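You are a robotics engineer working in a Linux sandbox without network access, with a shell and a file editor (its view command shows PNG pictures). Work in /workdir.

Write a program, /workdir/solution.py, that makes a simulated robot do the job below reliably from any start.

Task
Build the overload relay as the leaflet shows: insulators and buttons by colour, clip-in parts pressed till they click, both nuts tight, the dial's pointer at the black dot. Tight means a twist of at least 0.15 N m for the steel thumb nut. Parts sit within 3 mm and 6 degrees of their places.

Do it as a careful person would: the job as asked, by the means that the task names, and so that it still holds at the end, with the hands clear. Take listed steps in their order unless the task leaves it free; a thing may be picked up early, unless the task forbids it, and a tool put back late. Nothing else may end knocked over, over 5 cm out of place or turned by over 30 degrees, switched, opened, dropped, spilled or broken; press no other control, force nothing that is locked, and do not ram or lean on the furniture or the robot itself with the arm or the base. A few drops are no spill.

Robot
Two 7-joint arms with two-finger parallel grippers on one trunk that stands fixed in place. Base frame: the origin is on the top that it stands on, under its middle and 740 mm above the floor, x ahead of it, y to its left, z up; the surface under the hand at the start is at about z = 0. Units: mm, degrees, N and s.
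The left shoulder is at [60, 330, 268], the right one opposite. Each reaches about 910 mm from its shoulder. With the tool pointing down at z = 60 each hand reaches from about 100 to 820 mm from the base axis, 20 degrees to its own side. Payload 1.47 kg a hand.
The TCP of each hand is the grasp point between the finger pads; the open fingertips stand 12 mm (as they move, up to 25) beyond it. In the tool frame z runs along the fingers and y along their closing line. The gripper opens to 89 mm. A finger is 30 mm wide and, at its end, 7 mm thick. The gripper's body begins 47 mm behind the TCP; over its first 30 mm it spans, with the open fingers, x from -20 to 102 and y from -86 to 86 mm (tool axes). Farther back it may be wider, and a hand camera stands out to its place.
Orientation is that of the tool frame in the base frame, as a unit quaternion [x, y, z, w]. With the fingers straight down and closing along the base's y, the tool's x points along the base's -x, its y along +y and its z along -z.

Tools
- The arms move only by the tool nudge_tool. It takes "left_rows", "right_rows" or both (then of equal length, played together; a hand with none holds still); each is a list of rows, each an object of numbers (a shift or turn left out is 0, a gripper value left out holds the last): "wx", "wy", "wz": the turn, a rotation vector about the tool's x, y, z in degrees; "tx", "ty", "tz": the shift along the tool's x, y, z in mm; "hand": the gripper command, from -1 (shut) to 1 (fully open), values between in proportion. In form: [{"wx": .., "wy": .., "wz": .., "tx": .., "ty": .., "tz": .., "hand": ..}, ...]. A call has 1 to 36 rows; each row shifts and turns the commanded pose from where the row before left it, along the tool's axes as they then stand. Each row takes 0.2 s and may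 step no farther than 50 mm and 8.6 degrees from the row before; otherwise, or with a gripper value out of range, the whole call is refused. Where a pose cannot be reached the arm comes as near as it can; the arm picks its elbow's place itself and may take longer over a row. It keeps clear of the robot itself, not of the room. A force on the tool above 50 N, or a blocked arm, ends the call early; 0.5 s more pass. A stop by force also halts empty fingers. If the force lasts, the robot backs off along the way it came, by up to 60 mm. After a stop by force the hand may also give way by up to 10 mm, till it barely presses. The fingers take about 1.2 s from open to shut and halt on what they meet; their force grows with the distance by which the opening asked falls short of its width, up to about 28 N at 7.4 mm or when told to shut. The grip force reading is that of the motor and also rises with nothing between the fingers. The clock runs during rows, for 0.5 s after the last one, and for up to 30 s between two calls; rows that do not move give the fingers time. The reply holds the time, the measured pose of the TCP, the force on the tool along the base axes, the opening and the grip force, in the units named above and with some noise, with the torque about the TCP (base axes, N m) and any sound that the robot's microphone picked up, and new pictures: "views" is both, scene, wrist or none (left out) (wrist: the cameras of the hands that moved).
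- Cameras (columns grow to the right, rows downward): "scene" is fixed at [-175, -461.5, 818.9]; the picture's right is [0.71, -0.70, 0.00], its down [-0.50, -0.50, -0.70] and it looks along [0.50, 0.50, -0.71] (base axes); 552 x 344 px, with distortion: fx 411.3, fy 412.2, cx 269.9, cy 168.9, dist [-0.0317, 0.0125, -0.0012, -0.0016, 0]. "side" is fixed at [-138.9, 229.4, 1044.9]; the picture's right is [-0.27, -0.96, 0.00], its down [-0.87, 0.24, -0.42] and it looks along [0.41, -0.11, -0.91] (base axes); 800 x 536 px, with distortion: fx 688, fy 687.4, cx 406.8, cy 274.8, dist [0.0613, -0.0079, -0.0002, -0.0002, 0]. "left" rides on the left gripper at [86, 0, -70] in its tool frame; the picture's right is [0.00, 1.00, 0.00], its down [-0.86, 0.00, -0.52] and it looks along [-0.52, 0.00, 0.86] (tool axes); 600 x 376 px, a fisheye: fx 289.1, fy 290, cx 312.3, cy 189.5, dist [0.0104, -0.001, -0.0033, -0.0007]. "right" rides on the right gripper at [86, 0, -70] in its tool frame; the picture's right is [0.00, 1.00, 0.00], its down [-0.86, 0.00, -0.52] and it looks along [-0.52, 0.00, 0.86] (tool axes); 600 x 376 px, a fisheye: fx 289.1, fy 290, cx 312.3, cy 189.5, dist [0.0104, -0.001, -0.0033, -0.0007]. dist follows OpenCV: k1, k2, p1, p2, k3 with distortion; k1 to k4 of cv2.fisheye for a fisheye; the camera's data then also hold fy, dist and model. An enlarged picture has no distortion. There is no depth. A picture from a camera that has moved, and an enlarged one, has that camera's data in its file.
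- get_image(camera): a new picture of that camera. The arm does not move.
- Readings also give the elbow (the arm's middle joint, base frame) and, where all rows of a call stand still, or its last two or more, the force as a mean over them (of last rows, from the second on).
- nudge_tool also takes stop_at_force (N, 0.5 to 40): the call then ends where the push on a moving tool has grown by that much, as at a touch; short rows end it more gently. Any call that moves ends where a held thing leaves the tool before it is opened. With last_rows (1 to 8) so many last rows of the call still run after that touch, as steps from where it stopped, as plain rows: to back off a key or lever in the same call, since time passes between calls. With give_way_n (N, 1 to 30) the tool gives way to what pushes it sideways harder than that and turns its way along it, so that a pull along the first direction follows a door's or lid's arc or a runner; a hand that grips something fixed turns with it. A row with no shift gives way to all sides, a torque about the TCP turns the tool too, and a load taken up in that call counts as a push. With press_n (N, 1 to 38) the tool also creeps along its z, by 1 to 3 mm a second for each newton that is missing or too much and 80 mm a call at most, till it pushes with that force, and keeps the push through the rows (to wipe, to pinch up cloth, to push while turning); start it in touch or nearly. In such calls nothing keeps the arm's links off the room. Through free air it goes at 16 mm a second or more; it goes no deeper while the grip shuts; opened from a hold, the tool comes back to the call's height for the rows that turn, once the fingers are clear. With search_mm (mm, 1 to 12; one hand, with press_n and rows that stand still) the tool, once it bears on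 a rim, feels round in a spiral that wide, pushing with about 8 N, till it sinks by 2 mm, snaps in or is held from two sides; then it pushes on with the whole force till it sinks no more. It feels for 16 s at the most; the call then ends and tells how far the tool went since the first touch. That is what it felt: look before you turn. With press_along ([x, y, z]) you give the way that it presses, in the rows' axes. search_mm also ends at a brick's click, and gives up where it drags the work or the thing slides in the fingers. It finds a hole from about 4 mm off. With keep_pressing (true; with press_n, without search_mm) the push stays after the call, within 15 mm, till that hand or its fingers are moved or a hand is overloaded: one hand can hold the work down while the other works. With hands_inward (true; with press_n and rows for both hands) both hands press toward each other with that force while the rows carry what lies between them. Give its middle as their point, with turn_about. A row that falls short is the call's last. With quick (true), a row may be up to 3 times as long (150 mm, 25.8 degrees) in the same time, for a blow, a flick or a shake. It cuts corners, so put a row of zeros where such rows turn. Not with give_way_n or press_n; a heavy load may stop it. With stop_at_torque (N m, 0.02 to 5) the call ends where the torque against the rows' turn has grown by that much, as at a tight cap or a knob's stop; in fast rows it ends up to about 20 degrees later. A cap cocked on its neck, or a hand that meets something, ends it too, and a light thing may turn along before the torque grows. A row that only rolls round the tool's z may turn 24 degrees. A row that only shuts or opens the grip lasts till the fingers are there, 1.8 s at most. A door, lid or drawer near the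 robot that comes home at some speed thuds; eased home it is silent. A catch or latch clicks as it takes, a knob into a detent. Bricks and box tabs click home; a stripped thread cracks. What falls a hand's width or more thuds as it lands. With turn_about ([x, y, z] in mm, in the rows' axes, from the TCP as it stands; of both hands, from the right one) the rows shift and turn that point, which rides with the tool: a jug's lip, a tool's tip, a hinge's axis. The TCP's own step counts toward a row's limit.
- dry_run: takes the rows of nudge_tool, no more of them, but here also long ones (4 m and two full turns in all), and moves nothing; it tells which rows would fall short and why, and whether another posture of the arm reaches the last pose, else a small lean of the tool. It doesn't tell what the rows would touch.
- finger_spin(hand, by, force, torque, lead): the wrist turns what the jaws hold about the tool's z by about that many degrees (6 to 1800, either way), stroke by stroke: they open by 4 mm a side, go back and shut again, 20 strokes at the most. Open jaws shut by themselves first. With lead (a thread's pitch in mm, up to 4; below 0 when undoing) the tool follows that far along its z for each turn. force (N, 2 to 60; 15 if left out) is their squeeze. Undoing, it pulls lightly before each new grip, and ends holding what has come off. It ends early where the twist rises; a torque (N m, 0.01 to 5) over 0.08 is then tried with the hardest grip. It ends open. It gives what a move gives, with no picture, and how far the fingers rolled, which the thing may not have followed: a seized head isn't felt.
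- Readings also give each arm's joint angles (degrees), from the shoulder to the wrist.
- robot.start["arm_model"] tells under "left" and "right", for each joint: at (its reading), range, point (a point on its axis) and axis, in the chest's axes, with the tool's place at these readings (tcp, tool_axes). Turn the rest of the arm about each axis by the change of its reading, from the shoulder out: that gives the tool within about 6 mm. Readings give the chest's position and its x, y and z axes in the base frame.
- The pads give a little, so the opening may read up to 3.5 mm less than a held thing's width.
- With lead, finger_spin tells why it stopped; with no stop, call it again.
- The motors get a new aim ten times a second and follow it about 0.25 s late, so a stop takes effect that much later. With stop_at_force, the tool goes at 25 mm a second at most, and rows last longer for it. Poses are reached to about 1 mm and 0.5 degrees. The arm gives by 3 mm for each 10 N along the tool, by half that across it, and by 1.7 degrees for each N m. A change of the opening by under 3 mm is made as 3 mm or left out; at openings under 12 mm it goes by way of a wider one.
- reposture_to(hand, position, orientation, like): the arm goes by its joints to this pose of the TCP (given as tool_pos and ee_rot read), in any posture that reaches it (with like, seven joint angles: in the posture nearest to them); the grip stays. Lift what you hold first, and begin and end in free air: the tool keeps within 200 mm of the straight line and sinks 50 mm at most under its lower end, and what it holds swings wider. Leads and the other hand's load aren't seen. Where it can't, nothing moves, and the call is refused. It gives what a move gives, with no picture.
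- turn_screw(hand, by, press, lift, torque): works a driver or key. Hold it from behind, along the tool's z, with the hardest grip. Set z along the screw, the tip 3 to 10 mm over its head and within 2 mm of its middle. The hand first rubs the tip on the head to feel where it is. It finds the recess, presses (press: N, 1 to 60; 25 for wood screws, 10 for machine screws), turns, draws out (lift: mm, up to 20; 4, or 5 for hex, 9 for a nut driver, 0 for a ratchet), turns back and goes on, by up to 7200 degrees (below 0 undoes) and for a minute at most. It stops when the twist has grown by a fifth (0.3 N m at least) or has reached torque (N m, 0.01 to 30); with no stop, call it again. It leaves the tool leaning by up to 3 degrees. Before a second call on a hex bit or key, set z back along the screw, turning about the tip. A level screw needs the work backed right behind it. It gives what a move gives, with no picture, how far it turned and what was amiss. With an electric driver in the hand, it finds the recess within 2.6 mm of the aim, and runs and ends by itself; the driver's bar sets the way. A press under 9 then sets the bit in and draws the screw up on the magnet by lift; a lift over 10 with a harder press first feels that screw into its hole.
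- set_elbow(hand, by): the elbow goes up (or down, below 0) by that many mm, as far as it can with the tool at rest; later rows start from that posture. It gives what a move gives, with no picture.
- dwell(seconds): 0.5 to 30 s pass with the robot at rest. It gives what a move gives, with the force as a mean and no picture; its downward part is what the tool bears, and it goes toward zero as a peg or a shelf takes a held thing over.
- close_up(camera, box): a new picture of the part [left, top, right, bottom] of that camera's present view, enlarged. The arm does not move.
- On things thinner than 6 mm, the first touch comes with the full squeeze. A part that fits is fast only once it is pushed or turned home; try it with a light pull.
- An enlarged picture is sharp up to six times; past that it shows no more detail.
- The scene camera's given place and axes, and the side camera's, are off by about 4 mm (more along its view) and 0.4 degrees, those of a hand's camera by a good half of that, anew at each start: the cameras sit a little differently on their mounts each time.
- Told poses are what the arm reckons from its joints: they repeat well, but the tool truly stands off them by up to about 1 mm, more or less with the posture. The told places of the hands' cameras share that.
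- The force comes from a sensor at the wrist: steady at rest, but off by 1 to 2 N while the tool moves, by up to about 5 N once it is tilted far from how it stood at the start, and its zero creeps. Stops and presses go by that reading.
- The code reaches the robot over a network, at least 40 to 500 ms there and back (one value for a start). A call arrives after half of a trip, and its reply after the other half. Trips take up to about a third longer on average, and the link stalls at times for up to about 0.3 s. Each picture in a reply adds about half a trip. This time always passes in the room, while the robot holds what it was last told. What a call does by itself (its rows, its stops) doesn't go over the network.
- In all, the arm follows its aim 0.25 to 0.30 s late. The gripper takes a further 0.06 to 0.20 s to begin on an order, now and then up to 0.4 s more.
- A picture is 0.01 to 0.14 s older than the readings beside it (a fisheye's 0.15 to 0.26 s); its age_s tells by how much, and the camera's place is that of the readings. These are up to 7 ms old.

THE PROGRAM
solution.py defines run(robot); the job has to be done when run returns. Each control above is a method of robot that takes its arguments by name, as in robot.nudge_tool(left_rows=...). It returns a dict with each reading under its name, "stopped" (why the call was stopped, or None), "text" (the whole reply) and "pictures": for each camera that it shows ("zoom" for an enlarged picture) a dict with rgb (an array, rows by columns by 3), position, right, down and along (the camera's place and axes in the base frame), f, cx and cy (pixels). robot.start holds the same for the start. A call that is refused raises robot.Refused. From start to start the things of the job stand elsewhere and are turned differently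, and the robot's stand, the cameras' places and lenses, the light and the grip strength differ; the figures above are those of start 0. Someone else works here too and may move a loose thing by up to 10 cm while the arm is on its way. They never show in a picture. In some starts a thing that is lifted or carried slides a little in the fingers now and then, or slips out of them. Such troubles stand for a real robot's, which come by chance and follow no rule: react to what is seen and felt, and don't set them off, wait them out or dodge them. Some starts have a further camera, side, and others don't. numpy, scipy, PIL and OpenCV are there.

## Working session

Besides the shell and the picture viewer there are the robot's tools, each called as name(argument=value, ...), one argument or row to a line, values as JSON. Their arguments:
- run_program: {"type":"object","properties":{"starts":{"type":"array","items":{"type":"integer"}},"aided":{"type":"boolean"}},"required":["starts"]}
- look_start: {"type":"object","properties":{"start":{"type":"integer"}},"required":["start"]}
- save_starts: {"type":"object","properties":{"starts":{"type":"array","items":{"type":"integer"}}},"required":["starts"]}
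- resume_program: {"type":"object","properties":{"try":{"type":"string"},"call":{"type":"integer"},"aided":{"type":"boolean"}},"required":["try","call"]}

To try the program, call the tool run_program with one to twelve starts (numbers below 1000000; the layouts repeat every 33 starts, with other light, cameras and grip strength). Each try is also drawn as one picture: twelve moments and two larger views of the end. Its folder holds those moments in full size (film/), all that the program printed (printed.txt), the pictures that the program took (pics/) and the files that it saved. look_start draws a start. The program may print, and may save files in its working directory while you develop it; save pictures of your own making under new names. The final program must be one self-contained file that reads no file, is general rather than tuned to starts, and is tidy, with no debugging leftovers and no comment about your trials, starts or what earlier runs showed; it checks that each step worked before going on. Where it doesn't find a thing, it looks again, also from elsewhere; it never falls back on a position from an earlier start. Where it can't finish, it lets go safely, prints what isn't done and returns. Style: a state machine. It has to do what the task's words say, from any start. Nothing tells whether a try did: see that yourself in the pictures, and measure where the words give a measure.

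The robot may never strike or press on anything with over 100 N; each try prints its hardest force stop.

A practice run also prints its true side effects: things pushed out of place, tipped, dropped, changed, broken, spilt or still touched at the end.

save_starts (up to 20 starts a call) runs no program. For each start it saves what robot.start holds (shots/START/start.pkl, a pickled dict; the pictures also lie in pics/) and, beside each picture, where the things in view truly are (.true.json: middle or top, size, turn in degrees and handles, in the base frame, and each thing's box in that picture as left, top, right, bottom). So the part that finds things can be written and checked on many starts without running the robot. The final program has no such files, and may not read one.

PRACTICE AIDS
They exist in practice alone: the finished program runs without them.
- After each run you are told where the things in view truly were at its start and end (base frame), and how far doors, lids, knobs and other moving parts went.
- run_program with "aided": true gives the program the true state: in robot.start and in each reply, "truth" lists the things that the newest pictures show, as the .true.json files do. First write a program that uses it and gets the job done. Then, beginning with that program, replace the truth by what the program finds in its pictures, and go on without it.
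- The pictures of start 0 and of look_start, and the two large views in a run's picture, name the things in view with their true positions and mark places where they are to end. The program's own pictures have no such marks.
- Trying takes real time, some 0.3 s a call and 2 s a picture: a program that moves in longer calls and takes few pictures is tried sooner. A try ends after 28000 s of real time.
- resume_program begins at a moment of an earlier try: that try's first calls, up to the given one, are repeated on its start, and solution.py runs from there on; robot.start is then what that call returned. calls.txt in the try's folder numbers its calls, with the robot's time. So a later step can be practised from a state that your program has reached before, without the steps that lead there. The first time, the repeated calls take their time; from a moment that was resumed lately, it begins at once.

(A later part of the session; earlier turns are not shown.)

```bash
cd /workdir && cat src/s3_models.py src/s3_parts.py
```

```text
# ---------------------------------------------------------------------------------------
# The bench and the parts. The bench frame lies on the table under the fixture's middle,
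# x to the right, y toward the wall. A part's frame lies under its middle, as it is built in.
# ---------------------------------------------------------------------------------------

SIDES = (-1, 1)
POLES = (-40.0, 0.0, 40.0)
PHASES = ("red", "yellow", "blue")
STEMS = (-26.0, -3.0, 24.0)
STEM_COLOURS = ("red", "blue", "brass")
STUDS = (-55.0, 55.0)
PIN_ROW, HEATER_ROW, STUD_ROW = -43.0, -6.5, 34.0
FLOOR = 15.0
TABLE_LOW, TABLE_HIGH = np.array([-615, -385]), np.array([615, 425])


def plate(width, depth, height):
    corners = [(i * (width / 2 - 7), j * (depth / 2 - 7)) for i in SIDES for j in SIDES]
    return ([box(width, depth, 0, height, "cream", rounding=1.0)]
            + [cylinder(7.5, height + 0.2, height + 0.2, "grey", at) for at in corners])


HOUSING = ([box(132, 108, 10, 15.2, "black", edges=""), box(132.1, 84.2, 10, 36.1, "black", (0, 12), 0.8, "t"),
            box(126.1, 41.1, 36, 36, "black", (0, HEATER_ROW)), box(126.1, 34, 36, 36, "black", (0, STUD_ROW))]
           + [cylinder(15.9, 15, 27.4, "black", (u, PIN_ROW), 0.8, "ts") for u in POLES]
           + [box(8.15, 18.15, 15.4, 15.4, colour, (u + 14, PIN_ROW)) for u, colour in zip(POLES, PHASES)]
           + [cylinder(11.3, 15, 62, "black", (u, STUD_ROW), 0.5, "ts") for u in STUDS]
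           + [cylinder(6.05, 62, 74.7, "grey", (u, STUD_ROW), 1.0, "ts") for u in STUDS])
FIXTURE = Shape(plate(184, 156, 10) + [box(145, 121, 10, 15, "cream", edges="")] + HOUSING, 3.0)
PIN_STAND = Shape(plate(136, 76, 8)
                  + [cylinder(16, 8, 20, "cream", (u, 20), 0.5, "ts") for u in (-44, 0, 44)]
                  + [cylinder(7, 8, 18, "cream", (u, -20), 0.5, "ts") for u in (-44, 0, 44)], 3.0)
BARRIER_STAND = Shape(plate(96, 68, 8) + [box(11, 34, 8, 18, "cream", (u, 0), edges="") for u in (-22, 22)], 3.0)
PIN_STAND_AT, BARRIER_STAND_AT = shift(195, -58), shift(-290, 82)
LEAFLET = Shape([box(420, 300, -3, 0, "white", (0, 150), edges="")], leeway=8)
LEAFLET_LEAN = shift(z=2) @ turn(x=60)
LEAFLET_FACES = (LEAFLET_LEAN, LEAFLET_LEAN @ shift(y=300) @ turn(x=-142), shift(z=3))
ARM_PLATE = Shape([box(170, 132, -10, 0, "black", (-5, 0))], 3.0)
ARM_FOOT = Shape([cylinder(128, 0, 12, edges=""), cylinder(94, 0, 150, edges=""), box(44, 56, 10, 60, at=(-68, 0), edges="")])
MAST_FOOT = Shape([cylinder(110, -10, 36, edges=""), cylinder(84, 0, 105, edges=""),
                   box(184, 58, 100, 120, at=(-21, 0), edges="")], leeway=4)
MAST = Shape([cylinder(42, 0, 900, edges="")], leeway=8)
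MAST_AT = shift(1, 0, 110) @ turn(y=-14.5)

BARRIER = Shape([box(3, 40, 0, 34, "rust", rounding=0.6)], 1.5)
HEATER = Shape([box(24, 20.1, 0, 10, "white", rounding=1.0), box(6.2, 16.2, 10, 35, "copper", rounding=0.5, edges="t"),
                box(1.6, 12, 35, 42.5, "steel", edges="s"), box(1.5, 9, 42.5, 44, "steel", edges="t")]
               + [box(6.7, 16.8, z - 0.9, z + 0.9, "copper", rounding=0.3) for z in 12.7 + 3.215 * np.arange(7)]
               + [cylinder(4.8, 10.1, 10.1, "steel", (8 * i, 0)) for i in SIDES], 1.5)
TRIP_BAR = Shape([box(104, 20, 0, 8, "white")] + [box(4, 13.2, 8, 8, "hole", (u, 0)) for u in POLES]
                 + [box(4, 13.2, 0, 0, "hole", (u, 0), edges="b") for u in POLES])
BLOCK = Shape([box(72, 24, 0, 36, "grey", rounding=1.0), box(4.1, 7.8, 0.2, 8, "grey", (38.05, 0), 0.3)]
              + [cylinder(9, 36, 44, colour, (u, 0), 0.2, "ts") for u, colour in zip(STEMS, STEM_COLOURS)]
              + [cylinder(5.45, 44, 59, colour, (u, 0), 1.5, "ts") for u, colour in zip(STEMS, STEM_COLOURS)]
              + [box(7.95, 24.4, 25, 32.9, "brass", (u, 0)) for u in (-27, -9, 9, 27)])
PIN = Shape([cylinder(8, 0, 12, "copper", rounding=1.5, edges="bs"), cylinder(13, 12, 20, "copper", rounding=0.2),
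             cylinder(8, 20, 53.7, "copper", rounding=1.5, edges="ts")], 1.0)
COVER = Shape([box(132, 84, 0, 29, "grey", edges="tb"), box(78, 26, 29, 39, "grey", (3, -15), 1.0, "ts"),
               box(71.3, 20, 39.2, 39.2, "white", (3, -15)), cylinder(4.4, 29.1, 29.1, "black", (24, 37.5))]
              + [cylinder(7.2, 29, 29, "hole", (u, 22)) for u in STUDS]
              + [cylinder(9, 29, 29, "hole", (u, 22)) for u in STEMS])
NUT = Shape([cylinder(21.3, 2.9, 12, "steel"), cylinder(13.3, 0, 2.9, "steel", edges="bs"), cylinder(6.6, 11.3, 11.3),
             cylinder(21, 12.01, 12.01, "bright", edges=""), cylinder(6.6, 12.04, 12.04, "hole", edges=""),
             cylinder(21, 2.89, 2.89, "bright", edges=""), cylinder(6.6, 0, 0, "hole", edges="b")], 1.0)
INSULATORS = {colour: Shape([cylinder(12.6, 0, 24, colour, rounding=0.4), cylinder(8.4, 23.1, 23.1),
                             cylinder(8.5, 24.01, 24.01, "hole", edges="")], 1.0) for colour in PHASES}
STEM_HOLE = [cylinder(6, 0.9, 0.9, edges="b"), cylinder(6, 0, 0, "hole", edges="")]
BUTTONS = {colour: Shape([cylinder(14.8, 0, 8, colour, edges="bs"), cylinder(14.3, 8, 11.7, colour, edges="ts"),
                          cylinder(12.5, 11.7, 13, colour, edges="t")] + STEM_HOLE, 1.0) for colour in STEM_COLOURS[:2]}
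DIAL = Shape([cylinder(23.1, 0, 9, "white", edges="bs"), cylinder(22.6, 9, 11, "white", edges="t"),
              cylinder(20.6, 11, 12, "white", edges="t"), box(2, 9.2, 12.2, 12.2, "black", (0, 5.6))] + STEM_HOLE, 1.0)


def fingertip(gap):
    """How far the fingertips stand beyond the TCP at an opening."""
    return np.sqrt(53 ** 2 - (gap / 2 - 9.5) ** 2) - 28


def hand_shape(gap):
    """What of a hand can hide something from a camera, in the tool frame."""
    tip = fingertip(gap)
    solids = [box(60, 104, -150, -47, at=(5, 0), edges=""), box(164, 34, -121, -82, at=(24, 0), edges="")]
    for side in SIDES:
        solids += [box(32, 6.5, tip - 42, tip, at=(0, side * (gap / 2 + 3.25)), edges=""),
                   box(24, 12.5, tip - 42, tip - 10, at=(0, side * (gap / 2 + 6.25)), edges=""),
                   box(32, 20, tip - 80, tip - 39, at=(0, side * (gap / 2 + 10)), edges=""),
                   box(22, 52, tip - 90, tip - 48, at=(0, side * (gap / 2 + 26)), edges="")]
    return Shape(solids, leeway=0.8)


def hand_balls(gap):
    """Rows of centre and radius that fill the hand, in the tool frame."""
    tip, half = fingertip(gap), gap / 2
    finger = ([(x, half + 3, tip - z, 3) for x in np.linspace(-13, 13, 7) for z in (3, 8)]
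              + [(x, half + 6.3, tip - z, 6.3) for x in (-10, 0, 10) for z in (15, 22, 29, 36)]
              + [(x, half + 10.5, tip - 46, 8) for x in (-8, 8)]
              + [(0, half + 25, tip - 60, 11), (0, half + 38, tip - 75, 15)])
    body = ([(x, y, -60, 13) for x in (-11, 5, 21) for y in np.linspace(-39, 39, 5)]
            + [(3, y, -85, 31) for y in (-23, 0, 23)] + [(1, y, -120, 38) for y in (-14, 14)]
            + [(-45, y, z, 16) for y in (-8, 8) for z in (-93, -110)]
            + [(92, 0, -82, 19), (72, 0, -100, 10), (55, 0, -112, 10)])
    return np.concatenate([finger, np.array(finger) * (1, -1, 1, 1), body])


# ---------------------------------------------------------------------------------------
# The kinds of parts: how they lie, how they are taken and where they go
# ---------------------------------------------------------------------------------------

UPRIGHT = np.eye(4)
POINTING_DOWN = turn(y=180)


def spun(attitude, period, pitch=12):
    return [turn(z=angle) @ attitude for angle in np.arange(0, period, pitch)]


ONE_WAY, TWO_WAYS, ROUND = [UPRIGHT], spun(UPRIGHT, 360, 180), spun(UPRIGHT, 360, 15)
ON_RIM_OR_TOP = [spun(turn(x=90), 360, 15), [turn(x=180)]]


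def either_way_up(symmetries, height):
    return symmetries + [symmetry @ shift(z=height) @ turn(y=180) for symmetry in symmetries]


class Use(enum.Enum):
    """What a hold serves for: to fit the part, to pass it to the other hand, to tip it over or to move it."""

    FIT, PASS, TIP, MOVE = range(4)


class Hold:
    """A way to take a part. tool is the tool's pose in the part's frame.

    In a leaning hold the lower corners of the fingertips reach as deep as the upright tips would.
    """

    def __init__(self, use, pointing, closing, width, tips, cost=0.0, rolls=TWO_WAYS, lean=0.0):
        self.use = Use.MOVE if use is Use.FIT and abs(lean) > 15 else use
        self.width, self.cost, self.rolls = width, cost + abs(lean) / 3, rolls
        pose = shift(*tips)
        pose[:3, :3] = np.array([np.cross(closing, pointing), closing, pointing]).T
        sine, cosine = abs(np.sin(np.radians(lean))), np.cos(np.radians(lean))
        forward = np.sign(lean) * cosine * max(16 - 4 / max(sine, 0.01), 0)
        self.tool = pose @ shift(forward, 0, -16 * sine) @ turn(y=lean) @ shift(z=-fingertip(width))

    def bites(self, shape):
        """Whether both pads touch the part well within their rims."""
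        pad = np.mgrid[-14:15, 0:1, -16:-1].reshape(3, -1).T + (0, self.width / 2, fingertip(self.width))
        return all(shape.distance(apply(self.tool, pad * (1, side, 1))).min() < 0.04 for side in SIDES)


def leaning(*hold):
    return [Hold(*hold, lean=lean) for lean in range(-36, 37, 12)]


def tipping_holds(width, height):
    """Holds on a squat round part that lies on its rim or its top; it turns upright as the camera is raised."""
    return [Hold(Use.TIP, -Y, -X, width, (0, -3, 16), 0, ONE_WAY),
            Hold(Use.TIP, Z, X, width, (0, width / 2 - 14, height - 0.8), -4, ONE_WAY, lean=-14)]


def moving_holds(shape):
    """Holds along the axes of a part, down to those with no more than an edge of the pads on it."""
    holds = []
    for (axis, closing, across), side in itertools.product(itertools.permutations((X, Y, Z)), SIDES):
        flats = {solid: (solid.half * (Z if solid.is_round and not closing @ Z else 1)) for solid in shape.bodies}
        low = min((solid.centre - flat) @ across for solid, flat in flats.items()) - 12.5
        high = max((solid.centre + flat) @ across for solid, flat in flats.items()) + 12.5
        for middle in np.linspace(low, high, 2 * int((high - low) / 22) + 3):
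            inside = [solid for solid in flats if abs(solid.centre @ across - middle) < solid.half @ across + 17.5]
            ends = [max(inside, key=lambda solid: (end * solid.centre + solid.half) @ closing) for end in SIDES]
            faces = [(solid.centre + end * solid.half) @ closing for solid, end in zip(ends, SIDES)]
            solid = min(ends, key=lambda solid: solid.half @ across)
            overhang = abs(middle - solid.centre @ across) - flats[solid] @ across
            depth = min(solid.half @ axis - 0.7, 8 - flats[solid] @ axis, 2.5)
            if overhang < 13 and np.ptp(faces) < 80:
                tips = (solid.centre @ axis + side * depth) * axis + middle * across + np.mean(faces) * closing
                cost = 6 + abs(middle - shape.centre @ across) / 8
                holds += [Hold(Use.MOVE, side * axis, closing, np.ptp(faces), tips, cost, lean=lean)
                          for lean in ((0, -24, 24) if overhang < 1 else (0,))]
    return holds


class Kind:
    """laid, fallen: groups of the ways it rests when laid out, and of those only after a fall.

    symmetries: the moves that leave it as it is; likenesses: those that leave its outer form.
    """

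    def __init__(self, name, shape, tint, laid, fallen, symmetries, holds, likenesses=None):
        self.name, self.shape, self.tint, self.laid, self.attitudes = name, shape, tint, laid, laid + fallen
        self.symmetries, self.likenesses = symmetries, likenesses or symmetries
        self.holds = sorted((hold for hold in holds + moving_holds(shape) if hold.bites(shape)), key=lambda hold: hold.cost)

    def levelled(self, pose):
        """A pose, turned about the part's middle into the nearest attitude in which it rests."""
        ups = np.array([(group[0] @ likeness)[2, :3] for group in self.attitudes for likeness in self.likenesses])
        up = pose[:3, :3] @ ups[np.argmax(ups @ pose[2, :3])]
        pivot = shift(*apply(pose, self.shape.centre))
        return pivot @ turn(*unit(np.cross(up, Z)) * angle_between(up, Z)) @ inverse(pivot) @ pose


class Thing:
    """A part at a pose; merit tells how well a picture bore that out."""

    def __init__(self, kind, pose, merit=1.0, is_fitted=False):
        self.kind, self.name, self.shape, self.pose, self.merit = kind, kind.name, kind.shape, pose, merit
        self.is_fitted = is_fitted

    @property
    def centre(self):
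        return apply(self.pose, self.shape.centre)


KINDS = {kind.name: kind for kind in [
    Kind("barrier", BARRIER, "rust", [spun(UPRIGHT, 180), spun(turn(y=90), 180)], [], either_way_up(TWO_WAYS, 34),
         leaning(Use.FIT, -Z, X, 3, (0, 0, 23)) + leaning(Use.PASS, X, Y, 40, (0.8, 0, 4), 1)
         + leaning(Use.PASS, -Y, X, 3, (0, 9, 3), 1)),
    Kind("heater", HEATER, "copper", [spun(UPRIGHT, 180), spun(turn(x=95), 360)], [spun(turn(y=108), 360)], TWO_WAYS,
         leaning(Use.FIT, -Z, X, 6.7, (0, 0, 24)) + leaning(Use.PASS, -Y, X, 24, (0, -5, 2), 1)
         + leaning(Use.PASS, -X, Y, 20.1, (-5, 0, 2), 1)),
    Kind("trip bar", TRIP_BAR, "white", [spun(UPRIGHT, 180, 6)], [spun(turn(x=90), 180, 6)], either_way_up(TWO_WAYS, 8),
         leaning(Use.FIT, -Z, Y, 20, (0, 0, 1.5)) + leaning(Use.PASS, -Y, Z, 8, (38, -5, 4), 1)),
    Kind("contact block", BLOCK, "red", [spun(attitude, 360, 8) for attitude in (UPRIGHT, turn(x=90), turn(x=-90))],
         [spun(turn(y=-90), 360, 8)], ONE_WAY,
         leaning(Use.FIT, -Z, Y, 24, (0, 0, 23)) + leaning(Use.PASS, -X, Y, 24, (18, 0, 2), 1)
         + leaning(Use.PASS, -Y, X, 72, (0, -8, 26), 1, ONE_WAY) + leaning(Use.PASS, Y, -X, 72, (0, 8, 26), 1, ONE_WAY)),
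    Kind("copper pin", PIN, "copper", [ONE_WAY, spun(turn(x=93), 360)], [], ROUND,
         leaning(Use.FIT, -Z, X, 8, (0, 0, 23)) + leaning(Use.PASS, -Y, X, 13, (0, -3, 4), 1)),
    *[Kind(f"{colour} insulator", shape, colour, [ONE_WAY, spun(turn(x=90), 180, 15)], [], either_way_up(ROUND, 24),
           leaning(Use.FIT, -Z, X, 12.6, (0, 0, 14)) + leaning(Use.PASS, -Y, X, 12.6, (0, -4, -6), 1))
      for colour, shape in INSULATORS.items()],
    Kind("cover", COVER, "grey", [spun(UPRIGHT, 360, 6)], [], ONE_WAY, leaning(Use.FIT, -Z, Y, 26, (0, -15, 30.5))),
    Kind("thumb nut", NUT, "grey", [ONE_WAY], ON_RIM_OR_TOP, ROUND,
         leaning(Use.FIT, -Z, X, 21.3, (0, 0, 3)) + tipping_holds(21.3, 12)),
    *[Kind(f"{colour} button", shape, colour, [ONE_WAY], ON_RIM_OR_TOP, ROUND,
           leaning(Use.FIT, -Z, X, 14.8, (0, 0, 2.5)) + tipping_holds(14.8, 13)) for colour, shape in BUTTONS.items()],
    Kind("dial", DIAL, "white", [ROUND], ON_RIM_OR_TOP, ONE_WAY,
         leaning(Use.FIT, -Z, Y, 22.9, (0, 0, 2.5)) + tipping_holds(22.9, 12), likenesses=ROUND)]}


class Job:
    """A part to be fitted: its seat in the bench frame, and how far over it the part meets its guides.

    push: the fingers' opening and the height on the part at which they can press it from above.
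    """

    def __init__(self, name, u, v, z, entry, fastening, push=None):
        self.kind, self.seat, self.entry, self.fastening, self.push = KINDS[name], shift(u, v, z), entry, fastening, push


JOBS = ([Job("barrier", u, HEATER_ROW, FLOOR, 21, "lay") for u in (-20, 20)]
        + [Job("heater", u, HEATER_ROW, FLOOR, 7, "clip") for u in POLES]
        + [Job("trip bar", 0, HEATER_ROW, 50, 9, "lay"), Job("contact block", 0, STUD_ROW, FLOOR, 9, "clip", (14, 36))]
        + [Job("copper pin", u, PIN_ROW, FLOOR, 12, "clip") for u in POLES]
        + [Job(f"{colour} insulator", u, PIN_ROW, 35, 34, "lay") for u, colour in zip(POLES, PHASES)]
        + [Job("cover", 0, 12, 36, 14, "lay")]
        + [Job("thumb nut", u, STUD_ROW, 65, 10, "screw") for u in STUDS]
        + [Job(f"{colour} button", u, STUD_ROW, 65, 9, "clip", (0, 13)) for colour, u in zip(BUTTONS, STEMS)]
        + [Job("dial", STEMS[2], STUD_ROW, 66, 8, "clip", (0, 12))])
```

```bash
cd /workdir && cat src/s7_plan.py src/s8_rig.py
```

```text
# ---------------------------------------------------------------------------------------
# The world as the robot knows it, and ways through it
# ---------------------------------------------------------------------------------------

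TRAVEL_MARGIN, TRAVEL_FLOOR = 14.0, 30.0
LENS = np.array([86.0, 0.0, -70.0])
DRAWN_IN, HELD_UP = np.array([0.0, -52, 0, 136, 0, 96, 0]), np.array([0.0, 6, 0, 112, 0, 95, 0])


class Trouble(Exception):
    """A step did not work out."""


class OutOfReach(Trouble):
    """No posture or way was found for a step; nothing has moved."""


class World:
    def __init__(self, arms):
        self.bench = None
        feet = [shift(*arm.shoulder[:2]) for arm in arms.values()]
        self.robot_plates = [(ARM_PLATE, foot) for foot in feet]
        self.robot_posts = [(MAST_FOOT, np.eye(4)), (MAST, MAST_AT)] + [(ARM_FOOT, foot) for foot in feet]
        self.keep_out = np.array([(*foot[:2, 3], z, radius) for foot in feet for z, radius in ((65, 84), (150, 68), (258, 83))])
        self.stands, self.leaflet, self.things = [], [], []

    def plates(self):
        return self.stands + self.robot_plates

    def fittings(self):
        return self.plates() + self.robot_posts + self.leaflet

    def bodies(self, but=None):
        return self.fittings() + [(thing.shape, thing.pose) for thing in self.things if thing is not but]

    def loose(self, kind=None):
        return [thing for thing in self.things if not thing.is_fitted and kind in (None, thing.kind)]

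    def shortfall(self, kind):
        """How many parts of a kind have not been seen for sure."""
        return sum(job.kind is kind for job in JOBS) - sum(thing.kind is kind and thing.merit > GOOD_MERIT for thing in self.things)

    def missing(self):
        return {kind for kind in KINDS.values() if self.shortfall(kind) > 0}

    def neighbours(self, thing):
        """The loose parts that lie close to a part, the nearest first."""
        gaps = {other: thing.shape.distance(apply(inverse(thing.pose) @ other.pose, other.shape.point)).min()
                for other in self.loose() if other is not thing}
        return sorted((other for other in gaps if gaps[other] < 45), key=gaps.get)

    def levels(self, point, radius):
        """The heights at which something may rest within a radius of a point."""
        levels = [self.bench[2, 3]]
        for shape, pose in self.stands:
            plate = shape.solids[0]
            outside = np.max(np.abs(apply(inverse(pose), point)[:2]) - plate.half[:2])
            if outside < -radius:
                return np.array([pose[2, 3] + 2 * plate.half[2]])
            if outside < radius:
                levels.append(pose[2, 3] + 2 * plate.half[2])
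        return np.array(levels)

    def hovering(self, shape, pose):
        """How far a thing's lowest point lies over the level on which it would rest."""
        return min(shape.lowest(pose) - self.levels(apply(pose, shape.centre), 3), key=abs)

    def is_vacant(self, point):
        return all(shape.distance(apply(inverse(pose), point)) > 0.5 for shape, pose in self.bodies())

    def clearance(self, balls, but=None, floor=0.0):
        """How far each group of balls is from all that stands still, and from a floor over the table."""
        centres, radii = balls[..., :3], balls[..., 3]
        free = centres[..., 2] - radii
        if self.bench is not None:
            local = apply(inverse(self.bench), centres)
            neighbours = np.maximum(TABLE_HIGH[0] + 40 - np.abs(local[..., 0]), local[..., 2] - 320)
            free = np.min([local[..., 2] - floor, TABLE_HIGH[1] - local[..., 1], neighbours], 0) - radii
        for shape, pose in self.bodies(but):
            offset = centres - apply(pose, shape.centre)
            near = dots(offset, offset) < (shape.reach + radii + 50) ** 2
            if near.any():
                distance = shape.distance(apply(inverse(pose), centres[near])) - radii[near]
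                free[near] = np.minimum(free[near], distance - shape.leeway)
        return np.minimum((free - 0.12 * (radii - 3)).min(-1), 50)


def carry_balls(poses, balls):
    """The balls of the tool frame, at each of several tool poses."""
    centres = np.einsum("nij,kj->nki", poses[:, :3, :3], balls[:, :3]) + poses[:, None, :3, 3]
    return np.concatenate([centres, np.broadcast_to(balls[:, 3:], (*centres.shape[:2], 1))], -1)


def ball_gap(first, second):
    """The least gap between two groups of balls."""
    a, b = first[..., :3], second[..., :3]
    square = dots(a, a)[..., None] + dots(b, b)[..., None, :] - 2 * a @ np.swapaxes(b, -1, -2)
    return (np.sqrt(np.maximum(square, 0)) - first[..., 3, None] - second[..., None, :, 3]).min((-1, -2))


def swollen(balls):
    """The balls with more room round the large ones, which follow the robot's shape less closely."""
    return np.concatenate([balls[..., :3], 1.25 * balls[..., 3:] - 0.75], -1)


def behind_balls(eye, points, balls):
    rays, offsets = points - eye, balls[:, :3] - eye
    along = np.clip(rays @ offsets.T / dots(rays, rays)[:, None], 0, 1)
    square = dots(offsets, offsets) - 2 * along * (rays @ offsets.T) + along ** 2 * dots(rays, rays)[:, None]
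    return (square < (balls[:, 3] + 8) ** 2).any(1)


def behind_bodies(eye, points, bodies):
    hidden = np.zeros(len(points), bool)
    for shape, pose in bodies:
        hidden |= shape.hides(apply(inverse(pose), eye), apply(inverse(pose), points), 0.7 + shape.leeway)
    return hidden


class Planner:
    """Postures and paths of one arm, with a given opening and load, while the other one rests."""

    SEEDS = np.array([(0, 0, 0, 110, 0, 70, 0), (0, 10, 0, 100, 90, 80, 0), (0, 10, 0, 100, -90, 80, 0),
                      (0, 30, 0, 70, 0, 140, 0), (0, 10, 0, 130, 0, -20, 0), (0, 20, 0, 90, 160, -60, 0),
                      (0, 20, 0, 90, -160, -60, 0)], float)

    def __init__(self, arm, world, other_balls, load_balls, but=None):
        self.arm, self.world, self.other, self.load, self.but = arm, world, other_balls, load_balls, but

    def clearance(self, postures, floor=TRAVEL_FLOOR):
        links = self.arm.balls(postures)
        hand = carry_balls(self.arm.tools(postures), self.load)
        link = self.arm.ball_link
        moving = np.concatenate([links[:, link >= 2], hand], 1)
        over_shoulder = np.linalg.norm(links[:, link == 6][:, 0, :2] - self.arm.shoulder[:2], axis=1)
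        return np.min([self.world.clearance(moving, self.but, floor), ball_gap(swollen(moving), swollen(self.other)),
                       ball_gap(hand, self.world.keep_out), ball_gap(hand, links[:, link <= 4]) - 8,
                       ball_gap(hand, links[:, link == 5]) + 5, over_shoulder - 75,
                       3 * (ball_gap(links[:, link >= 5], links[:, link <= 2]) - 28)], 0)

    def strain(self, postures):
        """How awkward postures are: near joint limits, stretched, or with the elbow swung out."""
        room = np.minimum(postures - self.arm.low, self.arm.high - postures)
        return ((np.maximum(1 - room / 25, 0) ** 2).sum(-1) * 3 + np.maximum(1 - postures[..., 3] / 55, 0) * 4
                + np.abs(postures[..., 2]) / 90 + np.abs(postures[..., 4]) / 250
                + np.maximum(1 - np.abs(postures[..., 5]) / 25, 0))

    def blindness(self, posture, points):
        """The share of some points that the hand's camera can't see in a posture."""
        eye = apply(self.arm.tools(posture[None])[0], LENS)
        balls = np.concatenate([self.arm.balls(posture[None])[0], self.other[self.other[:, 3] > 12]])
        return np.mean(behind_balls(eye, points, balls) | behind_bodies(eye, points, self.world.bodies(self.but)))

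    def postures(self, goals):
        """Postures that reach tool poses, and the number of the pose that each one reaches."""
        which = np.repeat(np.arange(len(goals)), len(self.SEEDS))
        seeds = np.tile(self.SEEDS, (len(goals), 1))
        wrist = goals[which, :3, 3] - 240 * goals[which, :3, 2] - self.arm.shoulder
        seeds[:, 0] = heading(wrist.T) * self.arm.axes[0, 2]
        tools = self.arm.tools(seeds)
        roll = np.arctan2(dots(tools[:, :3, 1], goals[which, :3, 0]), dots(tools[:, :3, 0], goals[which, :3, 0]))
        seeds[:, 6] = np.degrees(roll) * self.arm.axes[6, 2]
        postures, reached = self.arm.solve(goals[which], seeds, settle=0.3, rounds=30)
        _, distinct = np.unique(np.c_[which, np.round(postures / 20)][reached], axis=0, return_index=True)
        return postures[reached][distinct], which[reached][distinct]

    def approach(self, tracks, costs, margin=0.3):
        """The best of several straight tracks of tool poses, each from its innermost pose outward.

        Gives its number, its cost and the posture in free air, over its outer end, to enter it from.
        """
        tracks = np.asarray(tracks)
        hand = carry_balls(tracks.reshape(-1, 4, 4), self.load).reshape(len(tracks), -1, 4)
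        clear = np.flatnonzero(np.minimum(self.world.clearance(hand, self.but), ball_gap(hand, self.world.keep_out)) > margin)
        if not len(clear):
            return None
        postures, which = self.postures(tracks[clear, 0])
        which = clear[which]
        cost = np.asarray(costs, float)[which]
        worst = np.zeros(len(which))
        best = None
        stages = [(k, 0) for k in range(tracks.shape[1])] + [(-1, rise) for rise in range(25, 200, 25)]
        for count, (k, rise) in enumerate(stages):
            if not len(which):
                break
            moved, reached = self.arm.solve(shift(z=rise) @ tracks[which, k], postures, rounds=6)
            is_outside = count >= tracks.shape[1] - 1
            free = self.clearance(moved, TRAVEL_FLOOR * is_outside)
            worst = np.maximum(worst, self.strain(moved))
            keep = reached & (free > margin) & (np.abs(moved - postures).max(1) < 35)
            if is_outside:
                done = keep & (free > TRAVEL_MARGIN + 4)
                total = np.where(done, cost + worst + rise / 150, np.inf)
                if done.any() and (best is None or total.min() < best[1]):
                    best = which[total.argmin()], total.min(), moved[total.argmin()]
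                keep &= ~done
            postures, which, cost, worst = moved[keep], which[keep], cost[keep], worst[keep]
        return best

    def way_out(self, posture):
        """The move of the tool, backward or upward, that brings it from a posture into free air."""
        tool = self.arm.tools(posture[None])[0]
        ways = np.array([(tool @ shift(z=-way), shift(z=way) @ tool) for way in range(0, 161, 20)])
        postures, worst, best = np.array([posture] * 2), np.full(2, np.inf), (-np.inf, tool)
        for goals in ways:
            postures, reached = self.arm.solve(goals, postures, rounds=6)
            worst = np.minimum(worst, np.where(reached, self.clearance(postures, 0), -np.inf))
            for merit, goal in zip(np.minimum(self.clearance(postures), TRAVEL_MARGIN) + 10 * worst, goals):
                if merit > best[0] + 1:
                    best = merit, goal
        return inverse(tool) @ best[1]

    def is_free(self, start, end, margin):
        count = int(np.abs(end - start) @ (1, 1, 1, 1, 0.6, 0.6, 0.3) / 2.5) + 2
        postures = np.linspace(start, end, count + 1)[1:]
        return all(self.clearance(part).min() > margin for part in (postures[count // 2 % 6::6], postures))

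    def path(self, start, end):
        """Postures from which straight moves of the joints lead to the end."""
        at_start, at_end = self.clearance(np.array([start, end]))
        if at_end < TRAVEL_MARGIN / 2:
            raise OutOfReach("there is no room for the arm")
        margin = min(TRAVEL_MARGIN, at_start - 2, at_end - 2)
        if self.is_free(start, end, margin):
            return [end]
        trees = [[[start]], [[end]]]
        for posture in self.stopovers(np.array([start, end])):
            joined = []
            for tree in trees:
                for way in sorted(tree, key=lambda way: np.abs(way[-1] - posture).sum())[:3]:
                    if self.is_free(way[-1], posture, margin):
                        tree.append(way + [posture])
                        joined.append(tree[-1])
                        break
            if len(joined) == 2:
                return self.shortened(joined[0] + joined[1][-2::-1], margin)
        raise OutOfReach("no free way for the arm")

    def stopovers(self, ends):
        """Free postures to go by: the ends lifted, then the arm drawn in, then random ones."""
        rises = np.array([shift(z=rise) for rise in (30, 70, 130, 220)])
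        goals = (rises[:, None] @ self.arm.tools(ends)).reshape(-1, 4, 4)
        lifted, reached = self.arm.solve(goals, np.tile(ends, (len(rises), 1)), rounds=12)
        random = np.random.default_rng(1)
        between_ends = ends[0] + random.uniform(size=(300, 7)) * (ends[1] - ends[0])
        drawn_in = np.concatenate([ends, between_ends[:100]]) * (1, 0, 0, 0, 0, 0, 1) + DRAWN_IN
        drawn_in[2:] += random.normal(size=(100, 7)) * (25, 15, 0, 15, 10, 20, 50)
        anywhere = between_ends + random.normal(size=(300, 7)) * (30, 25, 10, 25, 25, 30, 30) - (0, 15, 0, 15, 0, 0, 0)
        postures = np.clip(np.concatenate([lifted[reached], drawn_in, anywhere]), self.arm.low + 3, self.arm.high - 3)
        return postures[self.clearance(postures) > TRAVEL_MARGIN + 4]

    def shortened(self, way, margin):
        kept, here = [], 0
        while here < len(way) - 1:
            here = next(k for k in range(len(way) - 1, here, -1)
                        if k == here + 1 or self.is_free(way[here], way[k], margin))
            kept.append(way[here])
        return kept


def looking_poses(target, distance, slants, sight=24.0):
    """Tool poses whose camera sees a point, from all round; sight is its angle off the tool's z."""
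    lens = shift(z=-distance) @ turn(y=sight) @ shift(*-LENS)
    return np.array([shift(*target) @ turn(z=yaw) @ POINTING_DOWN @ turn(y=-slant) @ lens
                     for slant in slants for yaw in range(0, 360, 20)])


# ---------------------------------------------------------------------------------------
# The robot: readings, moves and pictures
# ---------------------------------------------------------------------------------------

WIDEST = 88.8


def other_hand(hand):
    return HANDS[hand == "left"]


def row_of(move):
    return dict(zip(("tx", "ty", "tz", "wx", "wy", "wz"), map(float, (*move[:3, 3], *turn_of(move)))))


def grip_row(gap):
    return {"hand": float(np.clip(2 * gap / WIDEST - 1, -1, 1))}


class Rig:
    def __init__(self, robot):
        self.robot, self.reading = robot, robot.start
        self.arms = {hand: Arm(hand, robot.start) for hand in HANDS}
        self.world = World(self.arms)
        self.lenses = {hand: View(robot.start["pictures"][hand], self.tool(hand)) for hand in HANDS}
        self.mounts = {hand: np.zeros(6) for hand in HANDS}
        self.whites = {hand: np.ones(3) for hand in HANDS}
        self.rests = {hand: self.posture(hand) for hand in HANDS}
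        self.loads = dict.fromkeys(HANDS)
        self.is_still, self.has_clicked = True, False

    def tool(self, hand):
        pose = shift(*self.reading[f"{hand}_tool_pos"])
        pose[:3, :3] = Rotation.from_quat(self.reading[f"{hand}_ee_rot"]).as_matrix()
        return pose

    def posture(self, hand):
        return np.array(self.reading[f"{hand}_joint angles"])

    def gap(self, hand):
        return self.reading[f"{hand}_finger_gap"]

    def force(self, hand):  #D
        return np.array(self.reading[f"{hand}_force"])  #D
#D
    def twist(self, hand):
        """The torque against a turn about the tool's z."""
        return -self.tool(hand)[:3, 2] @ self.reading[f"{hand}_torque"]

    def call(self, control, **arguments):
        try:
            self.reading = getattr(self.robot, control)(**arguments)
        except self.robot.Refused as refusal:
            raise OutOfReach(f"{control} was refused: {refusal}") from refusal
        self.is_still = control == "dwell"
        self.has_clicked |= any(sound in str(self.reading.get("heard")) for sound in ("snap", "click"))
        return self.reading

    def pause(self, seconds=0.5):
        self.call("dwell", seconds=seconds)

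    def play(self, hand, rows, **options):
        """Plays rows; tells why they were stopped, if they were."""
        for first in range(0, len(rows), 36):
            if self.call("nudge_tool", **{f"{hand}_rows": rows[first:first + 36]}, **options)["stopped"]:
                break
        return self.reading["stopped"]

    def rows_to(self, hand, goal, pace):
        here = self.tool(hand)
        distance, angle = apart(here, goal)
        poses = [between(here, goal, s) for s in np.linspace(0, 1, int(max(distance / pace, angle / 6)) + 2)]
        return [row_of(inverse(a) @ b) for a, b in zip(poses, poses[1:])]

    def move(self, hand, goal, pace, **options):
        """Moves the tool in a straight line; tells whether it met something.

        After a press the arm's aim lies deeper than the tool, so a second go may be needed.
        """
        for _ in range(2):
            if self.play(hand, self.rows_to(hand, goal, pace), **options):
                return True
            if max(apart(self.tool(hand), goal)) < 3:
                return False
        raise Trouble(f"the {hand} hand fell short")

    def glide(self, hand, goal, pace=20.0):
        if self.move(hand, goal, pace):
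            raise Trouble(f"the {hand} hand was stopped on its way")

    def touch(self, hand, goal, force=6.0):
        return self.move(hand, goal, 3.0, stop_at_force=force)

    def feel_way(self, hand, goal):
        """Goes slowly where nothing should be in the way."""
        if self.touch(hand, goal) and apart(self.tool(hand), goal)[0] > 2.5:
            raise Trouble(f"the {hand} hand met something on its way")

    def grip(self, hand, gap):
        self.play(hand, [grip_row(gap)])

    def balls(self, hand, posture):
        arm = self.arms[hand]
        return np.concatenate([arm.balls(posture[None])[0],
                               carry_balls(arm.tools(posture[None]), hand_balls(self.gap(hand)))[0]])

    def planner(self, hand, gap=None, load=None, but=None, beside=None):
        """load: a shape and its pose in the tool frame; but: a thing that is no obstacle;
        beside: the postures of the other arm, if it is not to rest."""
        other = other_hand(hand)
        balls = hand_balls(self.gap(hand) if gap is None else gap)
        if load is not None:
            balls = np.concatenate([balls, carry_balls(load[1][None], load[0].balls())[0]])
        other_balls = np.concatenate([self.balls(other, posture) for posture in beside or [self.rests[other]]])
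        return Planner(self.arms[hand], self.world, other_balls, balls, but)

    def make_room(self, point):
        """Chooses how each arm rests: swivelled outward, clear of the other arm reaching for a point."""
        swivels = np.arange(-170, 61, 5)
        postures = np.concatenate([shape + np.outer(swivels, np.eye(7)[0]) for shape in (DRAWN_IN, HELD_UP)])
        for hand, arm in self.arms.items():
            elbow = (0.7 * self.arms[other_hand(hand)].shoulder + 0.3 * point)[:2]
            reaching = np.concatenate([np.linspace((*point[:2], 120, 0), (*point[:2], 400, 0), 6),
                                       np.linspace((*point[:2], 300, 0), (*elbow, 480, 20), 10)])
            free = Planner(arm, self.world, self.world.keep_out * (1, 1, 1, 0), hand_balls(WIDEST)).clearance(postures)
            room = ball_gap(arm.balls(postures)[:, arm.ball_link >= 2], reaching)
            costs = (20 * np.maximum(26 - free, 0) - 2 * np.minimum(room, 140) + 2 * np.maximum(postures[:, 0] + 40, 0)
                     + np.abs(postures[:, 0] + 65) / 10 + np.abs(postures - self.rests[hand]).max(1) / 12)
            self.rests[hand] = postures[costs.argmin()]

    def travel(self, hand, posture, opening=None):
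        """Sends an arm to a posture, to stand there with an opening, and the other arm to rest."""
        other = other_hand(hand)
        going, resting = (hand, posture, opening), (other, self.rests[other], None)
        for order in ((resting, going), (going, resting), ((hand, self.rests[hand], None), resting, going)):
            with contextlib.suppress(OutOfReach):
                for move in order:
                    self.swing_open(*move)
                return
        raise OutOfReach(f"there is no free way for the {hand} arm")

    def swing_open(self, hand, posture, opening):
        if opening is not None and opening < self.gap(hand) - 1:
            self.withdraw(hand)
            self.grip(hand, opening)
        self.swing(hand, posture)
        if opening is not None and opening > self.gap(hand) + 1:
            self.grip(hand, opening)

    def present_planner(self, hand):
        return self.planner(hand, load=self.loads[hand], beside=[self.posture(other_hand(hand))])

    def withdraw(self, hand):
        move = self.present_planner(hand).way_out(self.posture(hand))
        if np.linalg.norm(move[:3, 3]) > 1:
            self.glide(hand, self.tool(hand) @ move, 10)

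    def swing(self, hand, goal):
        arm = self.arms[hand]
        for _ in range(3):
            distance, angle = apart(*arm.tools(np.array([self.posture(hand), goal])))
            if distance < 3 and angle < 1.5 and arm.alike(self.posture(hand), goal):
                return
            self.withdraw(hand)
            way = [self.posture(hand)] + self.present_planner(hand).path(self.posture(hand), goal)
            if all(self.follow(hand, *leg) for leg in zip(way, way[1:])):
                return
        raise Trouble(f"the {hand} arm did not get where it was sent")

    def follow(self, hand, start, end):
        """Moves by the joints, in stretches as long as the robot takes; tells if it kept to the line."""
        line = np.linspace(start, end, int(np.abs(end - start).max() / 15) + 2)
        while len(line) > 1:
            reached = next((k for k in range(len(line) - 1, 0, -1) if self.reposture(hand, line[0], line[k])), None)
            if reached is None:
                raise OutOfReach(f"the {hand} arm refuses its way")
            line = line[reached:]
            if not self.arms[hand].alike(self.posture(hand), line[0]):
                return False
        return True

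    def reposture(self, hand, start, end):
        """Tries one stretch, if the tool neither strays on it nor has the wrist flip in one go."""
        tools = self.arms[hand].tools(np.linspace(start, end, 13))
        places = tools[:, :3, 3]
        bow = np.linalg.norm(places - np.linspace(places[0], places[-1], 13), axis=1).max()
        if bow > 110 or places[:, 2].min() < min(places[0, 2], places[-1, 2]) - 25 or abs(end[4] - start[4]) > 60:
            return False
        try:
            self.call("reposture_to", hand=hand, position=places[-1].tolist(), like=end.tolist(),
                      orientation=Rotation.from_matrix(tools[-1, :3, :3]).as_quat().tolist())
        except OutOfReach:
            return False
        if self.reading["stopped"]:
            raise Trouble(f"the {hand} arm was stopped on its way")
        return True

    def snap(self, hand, target=None, width=None):
        """An enlarged picture of a hand's camera: about that many mm round a point, or all that it sees."""
        if not self.is_still:
            self.pause()
        lens, tool = self.lenses[hand], self.tool(hand)
        corners = [0, 0, *lens.size]
        if target is not None:
            camera = tool @ inverse(lens.tool) @ lens.corrected(self.mounts[hand])
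            half = np.clip(lens.focal[0] * np.arctan(width / 2 / np.linalg.norm(target - camera[:3, 3])), 30, 180)
            middle = np.clip(lens.project(target, camera), half, lens.size - half)
            corners = [*(middle - half), *(middle + half)]
        picture = self.robot.close_up(camera=hand, box=np.round(corners).astype(int).tolist())["pictures"]["zoom"]
        view = View(picture, tool, self.mounts[hand])
        view.white = self.whites[hand]
        view.hands = in_sight(view, [(hand_shape(self.gap(side)), self.tool(side)) for side in HANDS])
        view.arm_balls = np.concatenate([self.arms[side].balls(self.posture(side)[None])[0] for side in HANDS])
        return view

    def outlooks(self, planners, poses, costs, points):
        """Gives hands and postures that see some points from one of the tool poses, the best first."""
        options = set()
        for hand, planner in planners.items():
            postures, which = planner.postures(poses)
            if len(which):
                totals = costs[which] + planner.strain(postures) + np.abs(postures - self.posture(hand)).max(1) / 200
                free = planner.clearance(postures) > TRAVEL_MARGIN + 8
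                options |= {(cost, False, hand, tuple(posture)) for cost, posture in zip(totals[free], postures[free])}
        while options:
            cost, is_rated, hand, posture = best = min(options)
            options.remove(best)
            if is_rated:
                yield hand, np.array(posture)
                options = {option for option in options if option[2] != hand or abs(option[3][0] - posture[0]) > 12}
            else:
                options.add((cost + 8 * planners[hand].blindness(np.array(posture), points), True, hand, posture))

    def look_from(self, planners, poses, costs, points, send):
        """Sends a hand to the best outlook to which there is a way; tells which hand."""
        for hand, posture in itertools.islice(self.outlooks(planners, poses, costs, np.array(points)), 4):
            with contextlib.suppress(OutOfReach):
                send(hand, posture, WIDEST)
                return hand
        raise OutOfReach("no hand can look from there")
```

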